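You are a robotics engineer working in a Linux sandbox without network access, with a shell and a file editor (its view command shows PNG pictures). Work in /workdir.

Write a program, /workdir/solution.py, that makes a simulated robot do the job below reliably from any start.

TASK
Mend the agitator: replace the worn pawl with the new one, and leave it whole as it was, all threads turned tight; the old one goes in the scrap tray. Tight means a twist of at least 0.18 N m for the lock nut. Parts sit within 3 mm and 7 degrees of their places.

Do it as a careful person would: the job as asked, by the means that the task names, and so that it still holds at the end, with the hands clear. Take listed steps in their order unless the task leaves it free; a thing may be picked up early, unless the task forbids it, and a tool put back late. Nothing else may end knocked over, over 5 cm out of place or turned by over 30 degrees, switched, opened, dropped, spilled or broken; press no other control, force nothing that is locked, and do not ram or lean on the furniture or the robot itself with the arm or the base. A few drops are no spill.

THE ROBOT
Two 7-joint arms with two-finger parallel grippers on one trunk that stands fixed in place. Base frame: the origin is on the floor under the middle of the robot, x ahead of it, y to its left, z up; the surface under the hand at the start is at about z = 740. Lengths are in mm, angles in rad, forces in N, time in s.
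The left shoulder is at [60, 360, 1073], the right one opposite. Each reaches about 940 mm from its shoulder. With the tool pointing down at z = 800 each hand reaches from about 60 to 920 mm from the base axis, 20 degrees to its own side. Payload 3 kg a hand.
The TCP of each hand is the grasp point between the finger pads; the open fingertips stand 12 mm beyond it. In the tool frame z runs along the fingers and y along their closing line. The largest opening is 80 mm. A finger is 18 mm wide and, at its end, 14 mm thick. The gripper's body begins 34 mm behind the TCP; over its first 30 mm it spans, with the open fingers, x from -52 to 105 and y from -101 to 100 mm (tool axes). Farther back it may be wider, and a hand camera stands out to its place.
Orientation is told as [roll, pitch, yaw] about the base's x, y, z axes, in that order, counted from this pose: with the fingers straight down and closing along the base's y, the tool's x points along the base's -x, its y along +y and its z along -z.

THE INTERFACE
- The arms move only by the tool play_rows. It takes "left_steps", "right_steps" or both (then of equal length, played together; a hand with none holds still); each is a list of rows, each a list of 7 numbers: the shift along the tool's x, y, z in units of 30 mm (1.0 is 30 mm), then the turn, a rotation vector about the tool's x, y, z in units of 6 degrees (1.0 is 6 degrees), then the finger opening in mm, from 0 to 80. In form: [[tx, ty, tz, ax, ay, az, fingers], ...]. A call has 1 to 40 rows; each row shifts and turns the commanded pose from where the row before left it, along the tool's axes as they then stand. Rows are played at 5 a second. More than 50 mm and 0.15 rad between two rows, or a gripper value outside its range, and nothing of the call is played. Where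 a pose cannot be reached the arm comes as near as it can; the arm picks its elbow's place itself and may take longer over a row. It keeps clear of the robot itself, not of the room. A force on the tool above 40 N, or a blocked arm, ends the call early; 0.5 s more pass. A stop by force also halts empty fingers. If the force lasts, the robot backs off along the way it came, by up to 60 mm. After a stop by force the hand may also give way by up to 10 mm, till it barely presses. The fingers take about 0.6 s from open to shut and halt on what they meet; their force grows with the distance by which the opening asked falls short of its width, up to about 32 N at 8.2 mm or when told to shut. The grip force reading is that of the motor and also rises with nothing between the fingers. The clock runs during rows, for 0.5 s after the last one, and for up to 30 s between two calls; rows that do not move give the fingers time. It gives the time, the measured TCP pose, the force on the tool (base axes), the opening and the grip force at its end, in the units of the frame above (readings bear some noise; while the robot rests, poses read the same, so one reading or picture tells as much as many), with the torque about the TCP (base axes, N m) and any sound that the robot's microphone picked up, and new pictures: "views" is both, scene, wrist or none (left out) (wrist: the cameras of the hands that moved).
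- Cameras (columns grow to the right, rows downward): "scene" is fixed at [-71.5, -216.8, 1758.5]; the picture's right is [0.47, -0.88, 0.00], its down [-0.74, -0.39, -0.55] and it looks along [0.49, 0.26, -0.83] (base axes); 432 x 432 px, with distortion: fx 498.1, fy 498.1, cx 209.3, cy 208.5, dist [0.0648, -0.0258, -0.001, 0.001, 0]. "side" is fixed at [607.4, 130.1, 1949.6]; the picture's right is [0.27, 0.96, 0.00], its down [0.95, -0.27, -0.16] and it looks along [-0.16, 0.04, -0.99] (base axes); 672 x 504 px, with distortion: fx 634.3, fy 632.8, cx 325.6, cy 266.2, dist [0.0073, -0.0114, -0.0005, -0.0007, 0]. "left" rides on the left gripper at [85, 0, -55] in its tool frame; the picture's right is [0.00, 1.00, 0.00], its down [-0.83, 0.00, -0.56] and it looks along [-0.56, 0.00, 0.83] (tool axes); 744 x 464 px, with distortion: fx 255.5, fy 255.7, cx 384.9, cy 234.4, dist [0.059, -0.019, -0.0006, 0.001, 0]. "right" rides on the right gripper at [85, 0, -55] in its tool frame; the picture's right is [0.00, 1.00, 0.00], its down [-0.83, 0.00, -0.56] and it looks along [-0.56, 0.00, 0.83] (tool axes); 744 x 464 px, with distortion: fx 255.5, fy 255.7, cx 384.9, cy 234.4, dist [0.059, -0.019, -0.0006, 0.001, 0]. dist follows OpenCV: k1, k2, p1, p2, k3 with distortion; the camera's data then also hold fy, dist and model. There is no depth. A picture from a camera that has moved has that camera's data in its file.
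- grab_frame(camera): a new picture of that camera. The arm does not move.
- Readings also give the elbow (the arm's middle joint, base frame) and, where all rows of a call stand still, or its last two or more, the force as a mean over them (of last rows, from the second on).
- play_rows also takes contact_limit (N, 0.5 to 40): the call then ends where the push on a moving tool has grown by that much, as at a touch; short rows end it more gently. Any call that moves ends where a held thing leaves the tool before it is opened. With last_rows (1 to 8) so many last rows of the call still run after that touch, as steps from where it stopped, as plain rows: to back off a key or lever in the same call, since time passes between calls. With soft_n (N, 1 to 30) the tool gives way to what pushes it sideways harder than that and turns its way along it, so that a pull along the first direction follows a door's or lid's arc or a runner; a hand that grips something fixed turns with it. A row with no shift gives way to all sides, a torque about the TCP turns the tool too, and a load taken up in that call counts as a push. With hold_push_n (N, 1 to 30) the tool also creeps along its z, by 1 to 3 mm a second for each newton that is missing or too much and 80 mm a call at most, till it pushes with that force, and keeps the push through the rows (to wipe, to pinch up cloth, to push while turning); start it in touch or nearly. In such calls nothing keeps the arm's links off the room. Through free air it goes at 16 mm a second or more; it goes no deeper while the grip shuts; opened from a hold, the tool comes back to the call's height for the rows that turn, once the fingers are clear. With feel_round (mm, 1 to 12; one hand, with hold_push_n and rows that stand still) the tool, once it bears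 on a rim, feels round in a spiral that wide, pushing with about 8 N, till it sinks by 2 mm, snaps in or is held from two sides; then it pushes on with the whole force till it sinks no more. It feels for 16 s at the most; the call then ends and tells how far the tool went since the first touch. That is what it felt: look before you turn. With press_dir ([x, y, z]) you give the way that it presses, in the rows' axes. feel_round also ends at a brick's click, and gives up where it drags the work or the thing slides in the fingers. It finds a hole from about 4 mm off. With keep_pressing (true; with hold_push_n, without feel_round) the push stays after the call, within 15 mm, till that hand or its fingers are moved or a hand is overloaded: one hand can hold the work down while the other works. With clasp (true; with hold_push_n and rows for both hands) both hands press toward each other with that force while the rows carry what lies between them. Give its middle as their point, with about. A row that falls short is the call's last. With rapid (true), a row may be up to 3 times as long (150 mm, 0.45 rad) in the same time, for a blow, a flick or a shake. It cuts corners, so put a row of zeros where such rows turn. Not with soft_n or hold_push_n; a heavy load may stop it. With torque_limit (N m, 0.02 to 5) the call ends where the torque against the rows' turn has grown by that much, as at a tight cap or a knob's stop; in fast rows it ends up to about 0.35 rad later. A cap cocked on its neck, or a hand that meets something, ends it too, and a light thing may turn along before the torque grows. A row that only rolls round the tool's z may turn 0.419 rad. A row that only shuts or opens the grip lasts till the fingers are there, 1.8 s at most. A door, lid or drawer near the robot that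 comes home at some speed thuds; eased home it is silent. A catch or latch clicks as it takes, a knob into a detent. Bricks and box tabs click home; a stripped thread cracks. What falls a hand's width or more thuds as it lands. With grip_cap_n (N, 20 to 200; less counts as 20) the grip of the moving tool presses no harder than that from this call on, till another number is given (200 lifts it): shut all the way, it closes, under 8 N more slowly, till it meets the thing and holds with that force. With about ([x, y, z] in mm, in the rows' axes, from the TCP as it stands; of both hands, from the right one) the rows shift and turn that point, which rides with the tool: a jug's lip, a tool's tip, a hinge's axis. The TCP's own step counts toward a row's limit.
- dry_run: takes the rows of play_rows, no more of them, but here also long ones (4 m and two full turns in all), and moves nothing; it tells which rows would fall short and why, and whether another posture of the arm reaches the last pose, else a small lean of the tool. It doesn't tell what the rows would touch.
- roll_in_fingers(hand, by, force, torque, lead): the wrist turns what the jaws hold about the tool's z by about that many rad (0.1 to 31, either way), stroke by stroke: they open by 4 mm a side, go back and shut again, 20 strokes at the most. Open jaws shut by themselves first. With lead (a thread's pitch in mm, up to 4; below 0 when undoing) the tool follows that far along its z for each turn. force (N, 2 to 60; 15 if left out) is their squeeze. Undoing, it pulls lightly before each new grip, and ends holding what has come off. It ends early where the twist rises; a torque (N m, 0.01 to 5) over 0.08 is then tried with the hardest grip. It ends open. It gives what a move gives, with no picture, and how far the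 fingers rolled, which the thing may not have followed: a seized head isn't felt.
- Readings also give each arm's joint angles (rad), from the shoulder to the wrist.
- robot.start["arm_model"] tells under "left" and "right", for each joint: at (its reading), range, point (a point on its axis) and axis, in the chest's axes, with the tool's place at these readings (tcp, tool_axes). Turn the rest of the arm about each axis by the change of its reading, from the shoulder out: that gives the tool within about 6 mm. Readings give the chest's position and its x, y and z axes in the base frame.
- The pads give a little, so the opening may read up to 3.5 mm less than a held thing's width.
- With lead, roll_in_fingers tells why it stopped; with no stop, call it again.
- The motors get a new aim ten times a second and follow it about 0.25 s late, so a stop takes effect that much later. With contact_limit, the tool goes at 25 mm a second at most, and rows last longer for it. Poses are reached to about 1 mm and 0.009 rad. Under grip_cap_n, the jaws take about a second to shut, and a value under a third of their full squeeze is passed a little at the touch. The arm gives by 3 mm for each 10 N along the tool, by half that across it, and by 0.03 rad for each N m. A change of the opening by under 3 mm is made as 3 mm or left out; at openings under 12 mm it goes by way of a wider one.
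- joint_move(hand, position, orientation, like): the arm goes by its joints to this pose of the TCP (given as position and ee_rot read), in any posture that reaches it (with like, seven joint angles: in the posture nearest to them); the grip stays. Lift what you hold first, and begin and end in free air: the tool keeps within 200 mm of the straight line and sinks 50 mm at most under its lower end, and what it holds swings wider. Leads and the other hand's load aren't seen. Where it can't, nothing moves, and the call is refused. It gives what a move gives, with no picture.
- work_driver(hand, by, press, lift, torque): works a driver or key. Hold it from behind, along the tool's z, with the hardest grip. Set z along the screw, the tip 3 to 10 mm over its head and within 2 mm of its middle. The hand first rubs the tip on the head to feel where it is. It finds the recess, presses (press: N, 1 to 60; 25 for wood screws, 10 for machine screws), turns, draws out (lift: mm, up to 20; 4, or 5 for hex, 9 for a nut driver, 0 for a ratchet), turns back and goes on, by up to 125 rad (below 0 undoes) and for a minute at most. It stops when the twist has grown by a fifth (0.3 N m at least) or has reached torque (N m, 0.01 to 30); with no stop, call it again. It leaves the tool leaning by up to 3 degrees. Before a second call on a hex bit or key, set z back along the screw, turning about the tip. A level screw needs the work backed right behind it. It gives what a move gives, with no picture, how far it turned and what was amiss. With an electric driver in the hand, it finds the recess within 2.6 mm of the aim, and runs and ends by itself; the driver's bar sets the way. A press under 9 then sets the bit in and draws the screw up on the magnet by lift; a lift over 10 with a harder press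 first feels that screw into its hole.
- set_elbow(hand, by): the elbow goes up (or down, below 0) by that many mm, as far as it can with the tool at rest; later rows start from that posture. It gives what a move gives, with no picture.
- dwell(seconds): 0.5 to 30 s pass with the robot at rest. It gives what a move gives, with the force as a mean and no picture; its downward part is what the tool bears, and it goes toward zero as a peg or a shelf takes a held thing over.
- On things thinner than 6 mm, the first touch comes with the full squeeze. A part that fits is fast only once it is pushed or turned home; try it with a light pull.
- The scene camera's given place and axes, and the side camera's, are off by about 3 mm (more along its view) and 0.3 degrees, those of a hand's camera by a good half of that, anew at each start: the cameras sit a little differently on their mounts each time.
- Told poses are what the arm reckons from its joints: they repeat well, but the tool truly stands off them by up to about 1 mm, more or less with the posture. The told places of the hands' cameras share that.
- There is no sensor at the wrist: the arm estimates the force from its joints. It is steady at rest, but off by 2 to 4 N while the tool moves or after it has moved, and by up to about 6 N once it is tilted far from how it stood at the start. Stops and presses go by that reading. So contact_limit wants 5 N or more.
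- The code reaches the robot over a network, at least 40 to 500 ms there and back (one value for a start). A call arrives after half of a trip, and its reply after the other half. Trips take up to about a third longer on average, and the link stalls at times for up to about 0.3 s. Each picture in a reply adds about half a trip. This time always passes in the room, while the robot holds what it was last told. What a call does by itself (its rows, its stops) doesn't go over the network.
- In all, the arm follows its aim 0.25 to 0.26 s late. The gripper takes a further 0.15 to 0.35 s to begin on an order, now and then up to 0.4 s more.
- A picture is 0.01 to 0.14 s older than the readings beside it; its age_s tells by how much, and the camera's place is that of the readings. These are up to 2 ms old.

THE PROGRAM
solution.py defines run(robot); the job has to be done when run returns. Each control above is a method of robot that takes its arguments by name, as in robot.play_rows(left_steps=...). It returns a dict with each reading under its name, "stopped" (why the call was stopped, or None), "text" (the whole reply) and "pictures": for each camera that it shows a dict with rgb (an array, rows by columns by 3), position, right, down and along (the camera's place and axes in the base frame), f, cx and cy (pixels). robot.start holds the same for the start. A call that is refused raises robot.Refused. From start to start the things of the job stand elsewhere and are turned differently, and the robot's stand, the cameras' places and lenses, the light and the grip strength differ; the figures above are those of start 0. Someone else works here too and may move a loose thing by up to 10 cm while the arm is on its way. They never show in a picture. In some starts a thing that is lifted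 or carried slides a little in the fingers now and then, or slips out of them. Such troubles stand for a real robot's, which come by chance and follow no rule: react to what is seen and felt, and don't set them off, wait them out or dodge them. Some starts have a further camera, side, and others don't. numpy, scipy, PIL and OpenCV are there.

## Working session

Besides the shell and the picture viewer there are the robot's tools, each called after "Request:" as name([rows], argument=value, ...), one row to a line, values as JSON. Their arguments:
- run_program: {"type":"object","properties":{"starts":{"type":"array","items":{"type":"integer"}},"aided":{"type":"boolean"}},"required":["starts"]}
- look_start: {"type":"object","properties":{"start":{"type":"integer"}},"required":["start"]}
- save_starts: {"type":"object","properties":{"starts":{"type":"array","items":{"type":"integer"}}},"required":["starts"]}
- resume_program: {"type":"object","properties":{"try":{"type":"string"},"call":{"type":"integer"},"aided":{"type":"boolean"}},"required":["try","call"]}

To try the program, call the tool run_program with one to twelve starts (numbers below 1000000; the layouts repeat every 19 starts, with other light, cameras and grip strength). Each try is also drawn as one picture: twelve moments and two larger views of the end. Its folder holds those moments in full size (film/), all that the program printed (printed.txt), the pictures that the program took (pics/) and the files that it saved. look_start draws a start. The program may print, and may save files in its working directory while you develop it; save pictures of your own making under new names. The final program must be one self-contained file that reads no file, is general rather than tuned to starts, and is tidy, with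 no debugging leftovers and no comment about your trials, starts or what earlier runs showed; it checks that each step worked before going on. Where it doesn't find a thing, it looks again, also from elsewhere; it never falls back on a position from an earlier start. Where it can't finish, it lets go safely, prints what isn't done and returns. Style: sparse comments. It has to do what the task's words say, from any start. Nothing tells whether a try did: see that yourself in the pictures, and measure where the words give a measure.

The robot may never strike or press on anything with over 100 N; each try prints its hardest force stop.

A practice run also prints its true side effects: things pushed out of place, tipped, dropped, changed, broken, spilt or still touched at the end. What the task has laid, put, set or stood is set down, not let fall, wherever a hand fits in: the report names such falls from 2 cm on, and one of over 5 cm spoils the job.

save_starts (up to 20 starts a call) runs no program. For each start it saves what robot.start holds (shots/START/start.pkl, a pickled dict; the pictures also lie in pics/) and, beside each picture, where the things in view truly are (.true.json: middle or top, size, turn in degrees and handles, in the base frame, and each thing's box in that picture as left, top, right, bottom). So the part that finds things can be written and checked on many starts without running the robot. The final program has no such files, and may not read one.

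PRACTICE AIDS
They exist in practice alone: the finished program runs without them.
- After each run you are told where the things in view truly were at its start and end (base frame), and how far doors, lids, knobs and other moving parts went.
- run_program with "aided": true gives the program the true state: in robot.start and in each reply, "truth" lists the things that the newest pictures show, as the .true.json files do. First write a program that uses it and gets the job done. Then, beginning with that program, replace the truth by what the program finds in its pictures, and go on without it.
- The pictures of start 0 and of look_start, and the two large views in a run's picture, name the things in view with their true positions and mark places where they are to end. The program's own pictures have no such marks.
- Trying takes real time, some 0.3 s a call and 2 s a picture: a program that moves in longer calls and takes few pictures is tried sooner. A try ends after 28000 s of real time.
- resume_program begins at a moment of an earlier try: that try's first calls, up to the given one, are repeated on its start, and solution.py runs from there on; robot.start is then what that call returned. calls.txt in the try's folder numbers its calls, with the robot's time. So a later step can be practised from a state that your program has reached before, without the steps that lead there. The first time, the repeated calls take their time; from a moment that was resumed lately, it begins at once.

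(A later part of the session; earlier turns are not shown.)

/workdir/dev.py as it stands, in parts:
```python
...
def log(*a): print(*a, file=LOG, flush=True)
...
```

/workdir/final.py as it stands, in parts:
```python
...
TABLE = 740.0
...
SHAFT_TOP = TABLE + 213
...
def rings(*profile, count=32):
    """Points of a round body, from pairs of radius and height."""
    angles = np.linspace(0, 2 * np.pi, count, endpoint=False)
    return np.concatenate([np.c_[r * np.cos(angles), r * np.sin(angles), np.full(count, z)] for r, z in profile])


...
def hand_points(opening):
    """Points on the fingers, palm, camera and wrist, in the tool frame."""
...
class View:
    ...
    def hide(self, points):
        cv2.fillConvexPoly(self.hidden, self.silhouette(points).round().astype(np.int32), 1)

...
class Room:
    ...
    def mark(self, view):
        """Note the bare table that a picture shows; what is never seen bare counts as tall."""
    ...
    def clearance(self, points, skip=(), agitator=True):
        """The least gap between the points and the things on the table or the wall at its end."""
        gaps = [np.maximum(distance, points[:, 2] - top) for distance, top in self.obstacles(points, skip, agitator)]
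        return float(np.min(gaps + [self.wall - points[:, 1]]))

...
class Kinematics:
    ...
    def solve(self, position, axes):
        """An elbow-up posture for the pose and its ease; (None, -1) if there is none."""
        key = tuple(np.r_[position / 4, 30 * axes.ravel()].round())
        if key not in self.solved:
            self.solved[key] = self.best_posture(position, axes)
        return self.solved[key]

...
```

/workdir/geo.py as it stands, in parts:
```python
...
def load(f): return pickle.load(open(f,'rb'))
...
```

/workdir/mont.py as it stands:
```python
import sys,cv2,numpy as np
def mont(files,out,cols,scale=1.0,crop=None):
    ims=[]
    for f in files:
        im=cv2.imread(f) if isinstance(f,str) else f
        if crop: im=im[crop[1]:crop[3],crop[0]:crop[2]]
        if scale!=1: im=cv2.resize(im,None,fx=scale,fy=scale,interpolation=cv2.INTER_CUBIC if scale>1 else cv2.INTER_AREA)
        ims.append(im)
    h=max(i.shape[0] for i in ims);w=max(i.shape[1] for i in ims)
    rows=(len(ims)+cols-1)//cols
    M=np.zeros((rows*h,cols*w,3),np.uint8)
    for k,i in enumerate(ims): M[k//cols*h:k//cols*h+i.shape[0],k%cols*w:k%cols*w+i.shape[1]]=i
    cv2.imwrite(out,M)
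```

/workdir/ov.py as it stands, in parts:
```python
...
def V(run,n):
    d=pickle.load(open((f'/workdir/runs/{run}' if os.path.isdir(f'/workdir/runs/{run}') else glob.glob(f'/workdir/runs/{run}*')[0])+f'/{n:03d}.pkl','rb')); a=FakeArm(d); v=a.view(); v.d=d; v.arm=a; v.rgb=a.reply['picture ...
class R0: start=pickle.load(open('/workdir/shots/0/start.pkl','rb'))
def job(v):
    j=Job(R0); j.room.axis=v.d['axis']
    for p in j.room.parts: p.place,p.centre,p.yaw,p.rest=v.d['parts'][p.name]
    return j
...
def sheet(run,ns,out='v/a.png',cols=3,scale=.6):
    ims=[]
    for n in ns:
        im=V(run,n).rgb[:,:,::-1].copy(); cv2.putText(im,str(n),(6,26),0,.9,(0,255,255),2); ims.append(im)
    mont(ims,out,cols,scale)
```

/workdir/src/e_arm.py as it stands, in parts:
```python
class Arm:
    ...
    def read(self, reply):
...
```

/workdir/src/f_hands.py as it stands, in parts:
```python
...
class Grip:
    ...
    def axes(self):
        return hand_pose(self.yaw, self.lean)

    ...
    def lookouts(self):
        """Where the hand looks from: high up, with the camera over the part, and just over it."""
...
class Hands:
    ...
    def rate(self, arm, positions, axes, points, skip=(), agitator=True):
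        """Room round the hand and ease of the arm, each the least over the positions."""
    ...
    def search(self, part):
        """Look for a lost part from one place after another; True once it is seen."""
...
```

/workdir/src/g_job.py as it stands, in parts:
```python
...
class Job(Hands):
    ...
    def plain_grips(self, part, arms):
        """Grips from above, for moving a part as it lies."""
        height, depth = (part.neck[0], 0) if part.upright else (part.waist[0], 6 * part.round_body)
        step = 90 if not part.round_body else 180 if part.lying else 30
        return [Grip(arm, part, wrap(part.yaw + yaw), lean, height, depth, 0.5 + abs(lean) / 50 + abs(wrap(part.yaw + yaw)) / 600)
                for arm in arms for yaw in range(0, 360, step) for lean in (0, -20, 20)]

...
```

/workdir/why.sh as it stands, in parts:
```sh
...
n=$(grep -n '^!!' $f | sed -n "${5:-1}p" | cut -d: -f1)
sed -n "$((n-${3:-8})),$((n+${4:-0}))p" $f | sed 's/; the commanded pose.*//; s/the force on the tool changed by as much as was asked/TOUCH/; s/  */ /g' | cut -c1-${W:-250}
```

```bash
cd /workdir && tail -22 runs/021_start8/log.txt | sed 's/; the commanded pose.*//; s/  */ /g' | cut -c1-230; for s in 7 18 9; do echo == $s; grep -n "press_cap" runs/021_start$s/log.txt | cut -d: -f1 | while read n; do sed -n "$((n-8)),$((n+9))p" runs/021_start$s/log.txt | sed 's/; the commanded pose.*//; s/the force on the tool changed by as much as was asked/TOUCH/; s/  */ /g; s/q\[[^]]*\]//' | grep -v "^ pic" | cut -c1-200; echo; done; done | head -90
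```

```text
 pic 26 
 #137 449s l play [744.8 28. 776. ] y160 l20 w79.9 F[-0.7 -1.3 1.8] q[-0.1 1.1 0.7 1.4 -1.1 0.6 -2.4] 
 #138 450s l play [744.8 28.5 774.6] y160 l20 w79.9 F[-0.2 -1.5 2.2] q[-0.1 1.1 0.7 1.4 -1.1 0.6 -2.4] {'views': 'wrist'} 
 pic 27 
 #139 452s l play [816.6 3.2 789.5] y160 l20 w79.9 F[-0.7 0.3 1.8] q[ 0.1 1.4 0.7 0.9 -1. 0.8 -2.7] 
 #140 454s l play [816.6 3.3 789.9] y160 l20 w79.9 F[-0.6 0.1 1.3] q[ 0.1 1.3 0.7 0.9 -1. 0.8 -2.7] {'views': 'wrist'} 
 pic 28 
* measure pics [27, 28] match 0.90 new pawl table [820.6 1.1 749.4] yaw 212 tilt 0 ERR [ 0.6 -0.9 1.4] 0 ttilt 0 (0.0cpu)
* measure pics [27, 28] match 0.90 new pawl table [820.6 1.1 751.3] yaw 32 tilt 180 ERR [ 0.6 -0.9 3.3] -180 ttilt 0 (0.0cpu)
* measure pics [27, 28] match 0.39 new pawl table [820.2 1. 751. ] yaw 300 tilt 90 ERR [ 0.2 -1. 3. ] 88 ttilt 0 (0.0cpu)
* measure pics [27, 28] match 0.39 new pawl table [820.6 1.2 751. ] yaw 300 tilt 90 ERR [ 0.6 -0.8 3. ] 88 ttilt 0 (0.0cpu)
* measure pics [27, 28] match 0.44 new pawl table [821.9 0.6 746. ] yaw 220 tilt 90 ERR [ 1.9 -1.4 -2. ] 8 ttilt 0 (0.0cpu)
* measure pics [27, 28] match 0.44 new pawl table [821.9 0.6 745.6] yaw 220 tilt 90 ERR [ 1.9 -1.4 -2.4] 8 ttilt 0 (0.0cpu)
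* find_teeth True pic 27 amp [0. 0.5 2.5 2.1 3.7 3.4] ph [ 0. 52.6 76. 38. 62.3 84.5] new pawl table [820.6 1.1 749.4] yaw -148 tilt 0 ERR [ 0.6 -0.9 1.4] 0 ttilt 0 (0.0cpu)
* examine True tumbled False pic 28 new pawl table [820.6 1.1 749.4] yaw -148 tilt 0 ERR [ 0.6 -0.9 1.4] 0 ttilt 0 (2.6cpu)
!! fit_new Failed the new pawl could not be gripped
 #141 456s l play [816.6 3.3 789.8] y160 l20 w79.9 F[-0.6 0.2 1.2] q[ 0.1 1.3 0.7 0.9 -1. 0.8 -2.7] 
 #142 457s r play [ 380.2 -519.9 1149.8] y-0 l0 w79.9 F[-1. 0. -1.7] q[-0.4 -0.6 -0. 2.5 -0. 1.3 -0.5] 
 #143 460s l play [ 815.9 3.8 1077.4] y160 l20 w79.9 F[ 0.3 -0.6 1.8] q[ 0.1 1. 0.9 0.8 -0.8 1.2 -2.8] 
 #144 461s l play [ 815.9 2.4 1100.2] y160 l20 w79.9 F[-0.5 -1. 1.4] q[ 0.1 1. 0.9 0.8 -0.8 1.3 -2.8] 
 #145 466s l join [ 379.4 520.2 1149.6] y-0 l-0 w79.9 F[-0.2 -0.3 0.7] q[-0.5 -0.6 -0. 2.5 -0. 1.3 -0.5] 
* withdraw DONE [] t=465.5 (0.0cpu)
== 7
 #352 848s l play [ 659.5 310.4 1018. ] y0 l-0 w57.6 F[-0.6 2.4 -1.3]  
 #353 848s l play [ 660.1 310.1 1009.2] y-0 l-0 w57.6 F[-0.2 0.7 -0.4]  
 #354 852s l play [660.6 309.8 971.1] y-0 l0 w57.6 F[-0.3 1.8 1.3]  {'contact_limit': 6} stopped in row 15 (left hand): TOUCH
 #355 853s l play [660.4 309.8 971. ] y-0 l0 w57.6 F[-0.5 1.7 0.4]  {'contact_limit': 6} stopped in row 3 (left hand): TOUCH
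 #356 856s l play [662.1 309.6 970. ] y0 l-0 w57.6 F[ 1. 1. 21.5]  {'hold_push_n': 22} 
 #357 858s l play [663.9 308.9 965.6] y0 l-1 w57.6 F[ 2.4 0.5 30.2]  {'hold_push_n': 30} 
 #358 860s l play [664.2 309.2 965.5] y0 l-1 w57.6 F[ 6.2 -0.7 17.1]  
 #359 862s l play [662.8 310. 954.8] y0 l-1 w57.6 F[0. 1.5 1.6]  {'contact_limit': 38} stops so far: 1, the hardest at 40 N | stopped in row 11 (left hand): the force on the tool passed its limit at 4
* press_cap DONE False [] t=862.4 (0.0cpu)
 #360 864s l play [663.9 309.6 955.1] y0 l-1 w79.6 F[0.7 1.7 1.2]  stops so far: 1, the hardest at 40 N
 #361 865s l play [ 660.4 309.8 1012.4] y0 l-0 w79.6 F[ 1.8 -0.3 0.5]  stops so far: 1, the hardest at 40 N
 #362 866s l play [ 660.7 309.9 1012.3] y0 l-0 w79.6 F[ 1.7 -0.2 0.5]  {'views': 'wrist'} stops so far: 1, the hardest at 40 N
 truth softener cap [664.0, 310.0, 956.0] -88.0 8
 #363 868s l play [ 728.1 310.5 1030.8] y0 l0 w79.6 F[0.2 1.5 0.7]  stops so far: 1, the hardest at 40 N
 #364 868s l play [ 728.2 310.4 1030.5] y0 l0 w79.6 F[0.4 1.6 0.3]  {'views': 'wrist'} stops so far: 1, the hardest at 40 N
* measure pics [68, 67] match 0.47 cap seat [667.5 309.9 951.8] yaw 0 tilt 0 ERR [ 3.5 -0.1 -4.2] 88 ttilt 8 (0.0cpu)

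 #380 887s l play [ 660.4 309.7 1012.1] y0 l-0 w57.5 F[ 0.5 0.3 -0.1]  stops so far: 1, the hardest at 40 N
 #381 888s l play [ 660.8 310.4 1009.5] y-0 l0 w57.5 F[ 0.7 0.9 -0.1]  stops so far: 1, the hardest at 40 N
 #382 891s l play [660. 310.1 971.9] y-0 l0 w57.5 F[-0.5 0.4 1.6]  {'contact_limit': 6} stops so far: 1, the hardest at 40 N | stopped in row 15 (left hand): TOUCH
 #383 892s l play [660. 310.1 971.9] y-0 l0 w57.5 F[-0.4 -0.1 0.6]  {'contact_limit': 6} stops so far: 1, the hardest at 40 N | stopped in row 3 (left hand): TOUCH
 #384 895s l play [661.2 309.8 971.6] y-0 l-1 w57.5 F[-6.2 1.3 21.3]  {'hold_push_n': 22} stops so far: 1, the hardest at 40 N
 #385 898s l play [661.8 309.9 971.2] y-0 l-1 w57.5 F[-9.4 1.5 29. ]  {'hold_push_n': 30} stops so far: 1, the hardest at 40 N
 #386 899s l play [662.4 310. 960.4] y-0 l0 w57.4 F[10.4 0. -6.2]  heard: snap | stops so far: 1, the hardest at 40 N
 #387 901s l play [662.6 309.8 960.2] y-0 l-0 w57.4 F[ 1.1 1.3 19.3]  {'contact_limit': 38} stops so far: 1, the hardest at 40 N
* press_cap DONE True [] t=901.1 (0.0cpu)
 #388 903s l play [662.6 309.9 960.2] y-0 l-0 w80.0 F[0.1 1.4 1.4]  stops so far: 1, the hardest at 40 N
 #389 904s l play [ 658.2 310.7 1002.6] y-0 l0 w80.0 F[1.2 1.4 0.1]  stops so far: 1, the hardest at 40 N
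 #390 905s l play [ 658.3 310.7 1002.4] y-0 l0 w80.0 F[0.9 1.3 0.2]  {'views': 'wrist'} stops so far: 1, the hardest at 40 N
 truth agitator auger [659.0, 311.0, 883.0] -90.0 0
 truth softener cap [660.0, 310.0, 952.0] -86.0 0
 #391 907s l play [ 728.2 310.2 1030.8] y-0 l-0 w80.0 F[ 1.7 -0.8 -0.3]  stops so far: 1, the hardest at 40 N
 #392 908s l play [ 727.9 310.1 1030.8] y-0 l-0 w80.0 F[ 1.7 -0.8 -0.3]  {'views': 'wrist'} stops so far: 1, the hardest at 40 N

== 18
 #276 752s l play [ 660.4 110.2 1017.9] y0 l0 w57.7 F[0.7 0.7 0. ]  
 #277 753s l play [ 660.4 110.1 1009.5] y-0 l0 w57.7 F[-0.1 0. 1.9]  
 #278 756s l play [661. 110.3 971.4] y0 l0 w57.7 F[ 0.4 -0.2 1.1]  {'contact_limit': 6} stopped in row 16 (left hand): TOUCH
 #279 758s l play [660.8 110.2 971.4] y0 l0 w57.7 F[0.3 0.1 0.9]  {'contact_limit': 6} stopped in row 3 (left hand): TOUCH
 #280 760s l play [663.2 109.4 969.9] y0 l-0 w57.7 F[ 2.2 0.3 21.4]  {'hold_push_n': 22} 
 #281 763s l play [663.7 109.9 964.7] y0 l-1 w57.7 F[-0.7 3.1 30. ]  {'hold_push_n': 30} 
 #282 764s l play [663.7 110.1 964.6] y0 l-1 w57.7 F[ 6.4 2. 16.9]  
 #283 767s l play [663.4 110.1 955.1] y0 l-1 w57.7 F[0.4 0. 2.6]  {'contact_limit': 38} stops so far: 1, the hardest at 40 N | stopped in row 12 (left hand): the force on the tool passed its limit at 
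* press_cap DONE False [] t=766.8 (0.0cpu)
 #284 768s l play [663.4 110.1 955.2] y0 l-1 w79.7 F[ 1.5 -0.5 0.6]  stops so far: 1, the hardest at 40 N
 #285 770s l play [ 660.3 109.8 1013.2] y0 l0 w79.7 F[-0.3 0.4 -0.2]  stops so far: 1, the hardest at 40 N
 #286 771s l play [ 660.4 109.8 1013. ] y0 l0 w79.7 F[-0.3 0.3 0.2]  {'views': 'wrist'} stops so far: 1, the hardest at 40 N
 truth softener cap [663.0, 110.0, 956.0] -89.0 8
 #287 772s l play [ 727.9 110.2 1030.9] y0 l0 w79.7 F[0.8 0.8 0.7]  stops so far: 1, the hardest at 40 N
 #288 773s l play [ 728. 110.3 1031.3] y0 l0 w79.7 F[1. 0.9 0.5]  {'views': 'wrist'} stops so far: 1, the hardest at 40 N
* measure pics [48, 47] match 0.49 cap seat [666.5 110.8 952.3] yaw 0 tilt 0 ERR [ 3.5 0.8 -3.7] 89 ttilt 8 (0.0cpu)

 #300 786s l play [ 660. 110.2 1017.7] y-0 l-0 w57.7 F[1.4 0. 0.2]  stops so far: 1, the hardest at 40 N
 #301 787s l play [ 660.1 110.2 1009.7] y-0 l-0 w57.7 F[-0.4 -1.4 0.8]  stops so far: 1, the hardest at 40 N
 #302 791s l play [660.8 109.4 972.6] y0 l0 w57.7 F[-1.2 0.6 1.1]  {'contact_limit': 6} stops so far: 1, the hardest at 40 N | stopped in row 15 (left hand): TOUCH
 #303 792s l play [660.1 109.5 972.5] y0 l0 w57.7 F[-1.7 -0.1 1. ]  {'contact_limit': 6} stops so far: 1, the hardest at 40 N | stopped in row 3 (left hand): TOUCH
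 #304 795s l play [660.4 109.2 971.9] y0 l-1 w57.7 F[-6.2 2. 22.2]  {'hold_push_n': 22} stops so far: 1, the hardest at 40 N
 #305 797s l play [661. 106. 962.7] y0 l-1 w58.6 F[-6.4 -0.9 29.2]  {'hold_push_n': 30} stops so far: 1, the hardest at 40 N
 #306 798s l play [661.1 106.5 962.8] y-0 l-0 w58.6 F[ 0.2 -3.9 17.1]  stops so far: 1, the hardest at 40 N
 #307 801s l play [662.1 109.8 954.6] y-0 l-0 w57.4 F[-2.1 3.6 30.3]  {'contact_limit': 38} heard: snap | stops so far: 1, the hardest at 40 N
* press_cap DONE True [] t=801.1 (0.0cpu)
 #308 803s l play [662.1 109.8 954.6] y-0 l-0 w79.4 F[ 0.3 -0.1 1.2]  stops so far: 1, the hardest at 40 N
 #309 805s l play [657.9 109.9 996.3] y-0 l0 w79.4 F[ 0.5 0.5 -0.5]  stops so far: 1, the hardest at 40 N
 #310 806s l play [658. 109.7 996.2] y-0 l0 w79.4 F[ 0.5 0.6 -0.6]  {'views': 'wrist'} stops so far: 1, the hardest at 40 N
 truth softener cap [660.0, 110.0, 952.0] -87.0 0
 #311 807s l play [ 728.3 109.6 1031. ] y-0 l0 w79.4 F[-2.5 -0.1 -1.1]  stops so far: 1, the hardest at 40 N
 #312 808s l play [ 728.2 109.8 1031. ] y-0 l0 w79.4 F[-2.4 0.1 -1.2]  {'views': 'wrist'} stops so far: 1, the hardest at 40 N
* measure pics [52, 51] match 0.95 cap seat [660. 110. 950.9] yaw 0 tilt 0 ERR [-0. -0. -1.1] 87 ttilt 0 (0.0cpu)

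== 9
 #282 870s l play [ 609.4 160.7 1017.8] y-0 l0 w57.7 F[ 0.8 2.4 -0.7]  
 #283 871s l play [ 609.4 160. 1010. ] y-0 l0 w57.7 F[-0.1 1.6 0.4]  
 #284 875s l play [610.1 160. 971.4] y-0 l0 w57.7 F[1.4 1.4 0. ]  {'contact_limit': 6} stopped in row 16 (left hand): TOUCH
 #285 877s l play [610.1 159.9 971.3] y-0 l0 w57.7 F[ 0.6 1.7 -0.4]  {'contact_limit': 6} stopped in row 3 (left hand): TOUCH
 #286 880s l play [612.3 159.6 970.3] y0 l-0 w57.7 F[ 1.6 0.4 22. ]  {'hold_push_n': 22} 
 #287 882s l play [613. 159.3 965.2] y-0 l-1 w57.7 F[-0.5 2.3 29.1]  {'hold_push_n': 30} 
 #288 884s l play [613.3 159.5 965. ] y-0 l-1 w57.7 F[ 7.3 1.4 15.5]  
 #289 887s l play [613.8 160.3 964.5] y0 l-1 w57.7 F[-0.6 1.1 3.8]  {'contact_limit': 38} stops so far: 1, the hardest at 42 N | stopped in row 11 (left hand): the force on the tool passed its limit a
* press_cap DONE False [] t=887.0 (0.0cpu)
 #290 890s l play [614. 160.3 964.4] y0 l-1 w79.7 F[0.8 1.5 0.8]  stops so far: 1, the hardest at 42 N
 #291 891s l play [ 609.9 159.4 1012.6] y0 l-0 w79.7 F[ 1.1 0.4 -1.1]  stops so far: 1, the hardest at 42 N
 #292 892s l play [ 609.9 159.5 1012.5] y0 l-0 w79.7 F[ 1. 0.6 -1.1]  {'views': 'wrist'} stops so far: 1, the hardest at 42 N
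 truth agitator auger [609.0, 160.0, 883.0] -91.0 0
 truth softener cap [613.0, 160.0, 956.0] -90.0 8
 #293 895s l play [ 678.2 160.9 1030.8] y0 l0 w79.7 F[-0.6 -0.1 -0.8]  stops so far: 1, the hardest at 42 N
 #294 896s l play [ 678. 160.9 1030.4] y0 l0 w79.7 F[-0.2 1.1 -0.6]  {'views': 'wrist'} stops so far: 1, the hardest at 42 N

 #306 914s l play [ 610.4 160.1 1018.1] y-0 l-0 w57.7 F[ 0.7 0.8 -2.3]  stops so far: 1, the hardest at 42 N
 #307 915s l play [ 609.8 159.4 1009.3] y0 l-0 w57.7 F[-0.6 0.9 0.4]  stops so far: 1, the hardest at 42 N
```

```bash
cd /workdir && cat > cap.py <<'EOF'
import glob,re,sys
for f in sorted(sum([glob.glob(f'runs/{r}*/log.txt') for r in sys.argv[1:]],[])):
    L=open(f).read().split('\n'); ax=None
    for i,l in enumerate(L):
        if ax is None and 'truth softener cap' in l: ax=eval(re.search(r'\[.*?\]',l)[0])
        if "'hold_push_n': 22" in l:
            out=[]
            for k in L[i-3:i+4]:
                m=re.match(r'\s+#\d+ \d+s l play \[(.*?)\] y(\S+) l(\S+) w(\S+) F\[(.*?)\]',k)
                if m and float(m[4])<70:
                    p=[float(x) for x in m[1].split()]; F=[float(x) for x in m[5].split()]
                    out.append(f'({p[0]-ax[0]:.1f},{p[1]-ax[1]:.1f},{p[2]:.1f} F{F[0]:.0f},{F[1]:.0f},{F[2]:.0f}{" SNAP" if "snap" in k else ""})'); y=m[2]
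            c=[k for k in L[:i] if k.startswith('* close_on')][-1]; e=[k for k in L[:i] if k.startswith('* inspect')][-1]; s=[k for k in L if k.startswith('* inspect')][0]
            print(f[5:-8],'y',y,re.search(r'\[.*?\]',c)[0],'err',re.search(r'ERR (\[.*?\])',e)[1],'seat',re.search(r'ERR (\[.*?\])',s)[1],' '.join(out))
EOF
python cap.py 018 019 021 | sed 's/  */ /g' | cut -c1-290
```

```text
018_start6 y 0 [ 0.6 0. 13.1] err [ 0.6 -0.3 -0.2] seat [-0.2 0. -1.1] (0.1,0.3,1005.5 F-1,1,2) (0.5,-0.3,965.7 F0,-0,1) (0.7,-0.2,965.7 F-0,0,1) (0.6,-0.1,964.5 F-7,2,23 SNAP)
019_start13 y 0 [-0.2 0. 13.7] err [ 0.9 0.6 -0.4] seat [ 0.4 0.4 -0.9] (-0.6,0.6,1009.7 F1,1,-0) (0.2,0.5,1007.6 F0,0,1) (0.9,0.3,966.2 F0,1,1) (0.7,0.9,965.0 F-8,5,22 SNAP)
019_start2 y -0 [-0.1 0. 13.5] err [ 0.1 0.7 -0.7] seat [-0.1 1. -1.6] (-0.5,0.8,1006.0 F-0,-0,2) (-0.2,1.2,971.6 F-2,2,2) (-0.4,1.1,971.5 F1,-1,1) (-0.3,0.8,963.9 F-5,3,22 SNAP)
019_start3 y -0 [ 0.3 -0. 13.8] err [-0.9 0.6 -0.3] seat [-0.1 0.6 -1.4] (0.0,0.7,1006.4 F0,1,-0) (0.1,-0.1,972.0 F-1,-1,0) (0.0,-0.2,972.0 F0,-0,1) (0.3,-0.5,971.6 F-4,-2,21) (0.7,0.8,959.7 F-4,1,16 SNAP)
019_start9 y 0 [ 0.1 -0. 12.8] err [-0.1 0.6 -0.5] seat [ 0.2 0.5 -1.4] (-0.1,0.6,1005.4 F0,1,-0) (0.9,0.6,965.5 F1,1,1) (0.9,0.3,965.5 F0,1,1) (0.2,0.2,963.8 F-6,4,21 SNAP)
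021_start0 y 0 [ 0.2 -0. 14. ] err [ 0.1 1.1 -0.2] seat [ 0.4 0.8 -1.1] (0.8,0.6,1010.2 F0,-0,0) (1.5,0.7,972.5 F-2,-0,1) (1.4,0.7,972.5 F-2,0,2) (1.7,0.7,964.3 F-7,5,16 SNAP)
021_start1 y -0 [ 0.3 0. 13.4] err [ 0.5 -0.2 -0.7] seat [-0. 0.3 -1.3] (0.8,1.3,1017.8 F-0,3,-0) (0.2,0.5,1010.1 F0,1,-1) (0.3,0.4,965.5 F-1,1,0) (0.2,0.2,964.3 F-9,4,23 SNAP)
021_start10 y 60 [-0.1 0. 13.5] err [ 0.2 -0.1 -0.2] seat [ 0.2 0.4 -1.6] (0.1,0.7,1009.7 F1,1,0) (-0.2,0.7,965.8 F-1,0,1) (-0.5,0.8,965.9 F0,1,0) (0.0,0.1,963.7 F-8,2,22 SNAP)
021_start13 y -0 [-0.1 -0. 13.9] err [ 0.7 0.1 -0.3] seat [ 0.5 0.4 -1.1] (0.7,0.3,1011.3 F1,0,1) (0.4,0.6,966.6 F2,1,1) (0.4,0.6,966.5 F2,2,2) (0.3,0.8,965.2 F-9,5,24 SNAP)
021_start14 y -0 [ 0. -0. 13.9] err [ 0.2 0.1 -0.5] seat [ 0.5 0.3 -1.3] (0.8,0.6,1011.3 F-0,1,0) (0.8,0.5,966.4 F-0,1,-0) (0.8,0.5,966.4 F-1,1,0) (0.2,0.7,965.0 F-13,8,25 SNAP)
021_start16 y 0 [-0.1 -0. 13.2] err [-0.4 1.1 -0.7] seat [ 0.2 0.9 -1.1] (0.4,1.2,1010.7 F-1,0,0) (1.0,1.0,971.5 F0,-0,1) (1.0,0.9,971.5 F1,-1,1) (0.8,0.5,963.1 F-8,1,22 SNAP)
021_start18 y 0 [-0.1 -0. 13.2] err [-0.2 -0.3 -0.4] seat [ 0.1 -0.1 -1.4] (0.4,0.1,1009.5 F-0,0,2) (1.0,0.3,971.4 F0,-0,1) (0.8,0.2,971.4 F0,0,1) (3.2,-0.6,969.9 F2,0,21) (3.7,-0.1,964.7 F-1,3,30) (3.7,0.1,964.6 F6,2,17) (3.4,0.1,955.1 F0,0,3)
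021_start18 y -0 [-0.1 -0. 13.5] err [ 3.3 0.5 -3.6] seat [ 0.1 -0.1 -1.4] (0.1,0.2,1009.7 F-0,-1,1) (0.8,-0.6,972.6 F-1,1,1) (0.1,-0.5,972.5 F-2,-0,1) (0.4,-0.8,971.9 F-6,2,22) (1.0,-4.0,962.7 F-6,-1,29) (1.1,-3.5,962.8 F0,-4,17) (2.1,-0.2,954.6 F-2,4,30 SNAP)
021_start2 y 0 [ 0.3 -0. 13.6] err [-0.8 1.2 -0.6] seat [-0.1 1. -1.7] (0.6,0.6,970.9 F0,2,1) (0.6,0.7,965.8 F0,3,3) (0.6,0.7,965.8 F1,1,3) (1.0,0.7,965.0 F-7,2,23) (0.2,0.6,964.3 F-10,2,29 SNAP)
021_start3 y 0 [ 0.2 -0. 13.4] err [ 0. 1.2 -0.3] seat [-0.3 0.5 -1.4] (-0.1,0.1,1010.3 F-0,-1,1) (-0.4,0.3,965.6 F-2,-0,-0) (-0.4,0.3,965.6 F-2,-0,-0) (-0.7,0.4,964.1 F-10,2,23 SNAP)
021_start7 y 0 [ 0. -0. 13.] err [ 0.1 0.1 -0.5] seat [ 0.1 -0. -1.4] (0.1,0.1,1009.2 F-0,1,-0) (0.6,-0.2,971.1 F-0,2,1) (0.4,-0.2,971.0 F-0,2,0) (2.1,-0.4,970.0 F1,1,22) (3.9,-1.1,965.6 F2,0,30) (4.2,-0.8,965.5 F6,-1,17) (2.8,0.0,954.8 F0,2,2)
021_start7 y -0 [ 0.5 -0. 12.5] err [ 3.4 0.1 -3.5] seat [ 0.1 -0. -1.4] (0.8,0.4,1009.5 F1,1,-0) (0.0,0.1,971.9 F-0,0,2) (0.0,0.1,971.9 F-0,-0,1) (1.2,-0.2,971.6 F-6,1,21) (1.8,-0.1,971.2 F-9,2,29) (2.4,0.0,960.4 F10,0,-6 SNAP) (2.6,-0.2,960.2 F1,1,19)
021_start9 y 0 [-0.5 0. 13.3] err [-0.1 0.3 -0.7] seat [ 0.2 0.2 -1.6] (-0.6,0.0,1010.0 F-0,2,0) (0.1,0.0,971.4 F1,1,0) (0.1,-0.1,971.3 F1,2,-0) (2.3,-0.4,970.3 F2,0,22) (3.0,-0.7,965.2 F-0,2,29) (3.3,-0.5,965.0 F7,1,16) (3.8,0.3,964.5 F-1,1,4)
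021_start9 y 0 [-0. -0. 13.4] err [ 3.5 0.3 -3.7] seat [ 0.2 0.2 -1.6] (-0.1,0.1,1010.0 F0,1,0) (0.8,0.3,972.3 F-0,1,1) (0.8,0.4,972.3 F-0,1,1) (1.8,-0.4,971.3 F-4,1,21) (2.0,0.3,959.8 F-5,4,29 SNAP)
```

```bash
cd /workdir && grep -n "scrap_worn DONE" runs/021_start8/log.txt; sed -n '/scrap_worn DONE/,$p' runs/021_start8/log.txt | grep -v "^    pic" | sed 's/; the commanded pose.*//; s/  */ /g; s/F\[[^]]*\]//' | cut -c1-200 | head -24; grep -h "inspect.*new pawl" runs/0{1,2}*_start8/log.txt | head -5; python - <<'EOF'
from ov import *
sheet('021_start8',[23,24,25,26,27,28],scale=.55)
EOF
```

```text
185:* scrap_worn DONE  [] t=417.1 (0.8cpu)
* scrap_worn DONE [] t=417.1 (0.8cpu)
* miss DONE ['new pawl'] t=417.1 (0.0cpu)
* examine False tumbled True pic 22 new pawl lost [820.9 -1. 748.5] yaw 210 tilt 0 ERR [ 0.9 -3. 0.5] -2 ttilt 0 (1.6cpu)
 #126 426s l play [ 641.8 469.7 1010.2] y-0 l-0 w79.9  q[-0.5 0.2 0.4 2. -0.1 1. -0.1] 
 #127 427s l play [ 641.7 469.6 1010.2] y-0 l-0 w79.9  q[-0.5 0.2 0.4 2. -0.1 1. -0.1] {'views': 'wrist'} 
 truth pawl retainer [630.0, 570.0, 750.0] -60.0 0
 #129 430s l play [ 821.4 379.2 1009.6] y-40 l0 w79.9  q[-0.3 0.8 0.5 1. -0.3 1.3 -0.6] 
 #130 432s l play [ 821.2 379.7 1009.9] y-40 l0 w79.9  q[-0.3 0.8 0.5 1. -0.3 1.3 -0.6] {'views': 'wrist'} 
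 #132 435s l play [ 610.1 210.2 1009.3] y0 l-0 w79.9  q[-0.2 0.1 0.5 2.1 -0.1 0.9 0.3] 
 #133 436s l play [ 610.2 210.1 1009.2] y-0 l-0 w79.9  q[-0.2 0.1 0.5 2.1 -0.1 0.9 0.3] {'views': 'wrist'} 
* search DONE True ['new pawl'] t=436.5 (0.5cpu)
 #135 446s l play [784. 14.8 900. ] y160 l20 w79.9  q[-0.1 1. 0.8 1.3 -1. 0.8 -2.6] 
 #136 447s l play [783.9 15. 899.8] y160 l20 w79.9  q[-0.1 1. 0.8 1.3 -1. 0.8 -2.6] {'views': 'wrist'} 
 #137 449s l play [744.8 28. 776. ] y160 l20 w79.9  q[-0.1 1.1 0.7 1.4 -1.1 0.6 -2.4] 
 #138 450s l play [744.8 28.5 774.6] y160 l20 w79.9  q[-0.1 1.1 0.7 1.4 -1.1 0.6 -2.4] {'views': 'wrist'} 
 #139 452s l play [816.6 3.2 789.5] y160 l20 w79.9  q[ 0.1 1.4 0.7 0.9 -1. 0.8 -2.7] 
 #140 454s l play [816.6 3.3 789.9] y160 l20 w79.9  q[ 0.1 1.3 0.7 0.9 -1. 0.8 -2.7] {'views': 'wrist'} 
* measure pics [27, 28] match 0.90 new pawl table [820.6 1.1 749.4] yaw 212 tilt 0 ERR [ 0.6 -0.9 1.4] 0 ttilt 0 (0.0cpu)
* measure pics [27, 28] match 0.90 new pawl table [820.6 1.1 751.3] yaw 32 tilt 180 ERR [ 0.6 -0.9 3.3] -180 ttilt 0 (0.0cpu)
* measure pics [27, 28] match 0.39 new pawl table [820.2 1. 751. ] yaw 300 tilt 90 ERR [ 0.2 -1. 3. ] 88 ttilt 0 (0.0cpu)
* measure pics [27, 28] match 0.39 new pawl table [820.6 1.2 751. ] yaw 300 tilt 90 ERR [ 0.6 -0.8 3. ] 88 ttilt 0 (0.0cpu)
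* measure pics [27, 28] match 0.44 new pawl table [821.9 0.6 746. ] yaw 220 tilt 90 ERR [ 1.9 -1.4 -2. ] 8 ttilt 0 (0.0cpu)
* measure pics [27, 28] match 0.44 new pawl table [821.9 0.6 745.6] yaw 220 tilt 90 ERR [ 1.9 -1.4 -2.4] 8 ttilt 0 (0.0cpu)
* find_teeth True pic 27 amp [0. 0.5 2.5 2.1 3.7 3.4] ph [ 0. 52.6 76. 38. 62.3 84.5] new pawl table [820.6 1.1 749.4] yaw -148 tilt 0 ERR [ 0.6 -0.9 1.4] 0 ttilt 0 (0.0cpu)
```

View /workdir/v/a.png

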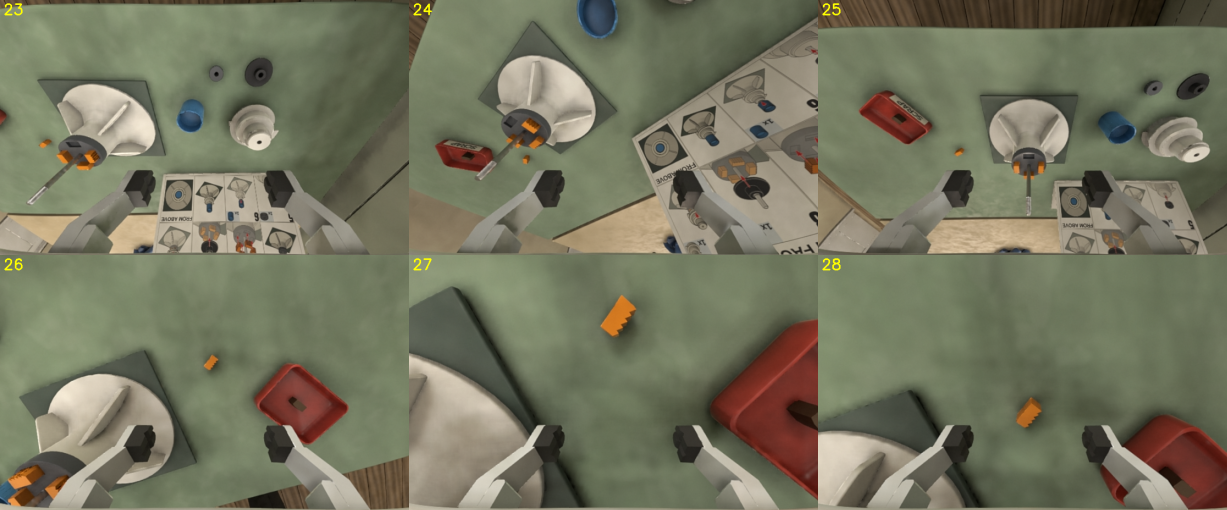

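```bash
cd /workdir && cat >> ov.py <<'EOF'
def replay(run, n, start=None):
    """Job with the room as after picture n."""
    if start is not None: R0.start=pickle.load(open(f'/workdir/shots/{start}/start.pkl','rb'))
    v=V(run,n); j=job(v)
    for k in range(1,n+1):
        w=V(run,k)
        for p in j.room.parts: p.place,p.centre,p.yaw,p.rest=w.d['parts'][p.name]
        if w.d['axis'] is None:
            for p in j.room.parts: p.place,p.centre,p.yaw,p.rest=V(run,8).d['parts'][p.name]
        w.hide(j.room.axis + rings((112, 14), (58, 150), (20, SHAFT_TOP - TABLE))); j.room.mark(w)
    for a in j.arms: j.room.mark(a.first_view)
    return j
def roommap(j,out='v/a.png'):
    im=np.dstack([j.room.bare*255,j.room.explained*128,(j.room.from_tall<0)*255]).astype(np.uint8)[::-1,::-1]
    cv2.imwrite(out,cv2.resize(im,None,fx=4,fy=4,interpolation=cv2.INTER_NEAREST))
EOF
python - <<'EOF'
from ov import *
j=replay('021_start8',28,8); roommap(j); print(j.room.wall)
p=j.new; p.centre=np.array([820.6,1.1,748.5]); p.yaw=-148; p.place='table'
for g in j.plain_grips(p,j.arms):
    pts=hand_points(g.opening)
    print(g.arm.side,g.yaw,g.lean,[round(j.room.clearance(q+pts@g.axes.T,[p])) for q in [g.position]+g.lookouts()],[round(g.arm.chain.solve(q,g.axes)[1],2) for q in [g.position]+g.lookouts()], j.rate(g.arm,[g.position]+g.lookouts(),g.axes,pts,[p]))
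EOF
```

```text
970.0
left -148.0 0 [18, 84, 27, 28] [-1.0, -1.0, -1.0, -1.0] (18.5, -1.0)
left -148.0 -20 [12, 71, 45, 21] [-1.0, -1.0, -1.0, -1.0] (12.305659122895122, -1.0)
left -148.0 20 [22, 90, -1, 32] [-1.0, 0.43, 0.56, -1.0] (-1.4796614904195167, -1.0)
left -58.0 0 [20, 94, 54, 41] [-1.0, -1.0, -1.0, -1.0] (20.5, -1.0)
left -58.0 -20 [0, 54, 52, 20] [0.27, 0.5, -1.0, 0.37] (-0.42898945982825865, -1.0)
left -58.0 20 [14, 110, 38, 40] [-1.0, -1.0, -1.0, -1.0] (14.305659122895122, -1.0)
left 32.0 0 [18, 68, 38, 28] [-1.0, -1.0, -1.0, -1.0] (18.5, -1.0)
left 32.0 -20 [3, 80, 45, 32] [-1.0, 0.14, -1.0, -1.0] (3.091557828584314, -1.0)
left 32.0 20 [12, 67, 24, 21] [-1.0, -1.0, -1.0, -1.0] (12.305659122895122, -1.0)
left 122.0 0 [20, 87, 25, 42] [-1.0, -1.0, 0.02, -1.0] (20.5, -1.0)
left 122.0 -20 [14, 108, 49, 40] [-1.0, -1.0, -1.0, -1.0] (14.305659122895122, -1.0)
left 122.0 20 [16, 73, 6, 43] [-1.0, 0.0, 0.0, -1.0] (5.848469193778868, -1.0)
right -148.0 0 [18, 84, 27, 28] [-1.0, -1.0, 0.38, -1.0] (18.5, -1.0)
right -148.0 -20 [12, 71, 45, 21] [-1.0, -1.0, -1.0, -1.0] (12.305659122895122, -1.0)
right -148.0 20 [22, 90, -1, 32] [0.35, 0.55, 0.58, 0.47] (-1.4796614904195167, -1.0)
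right -58.0 0 [20, 94, 54, 41] [-1.0, -1.0, -1.0, -1.0] (20.5, -1.0)
right -58.0 -20 [0, 54, 52, 20] [-1.0, -1.0, -1.0, -1.0] (-0.42898945982825865, -1.0)
right -58.0 20 [14, 110, 38, 40] [-1.0, -1.0, -1.0, -1.0] (14.305659122895122, -1.0)
right 32.0 0 [18, 68, 38, 28] [-1.0, -1.0, -1.0, -1.0] (18.5, -1.0)
right 32.0 -20 [3, 80, 45, 32] [0.4, 0.59, -1.0, 0.48] (3.091557828584314, -1.0)
right 32.0 20 [12, 67, 24, 21] [-1.0, -1.0, -1.0, -1.0] (12.305659122895122, -1.0)
right 122.0 0 [20, 87, 25, 42] [-1.0, -1.0, -1.0, -1.0] (20.5, -1.0)
right 122.0 -20 [14, 108, 49, 40] [-1.0, -1.0, -1.0, -1.0] (14.305659122895122, -1.0)
right 122.0 20 [16, 73, 6, 43] [-1.0, -1.0, -1.0, -1.0] (5.848469193778868, -1.0)
```

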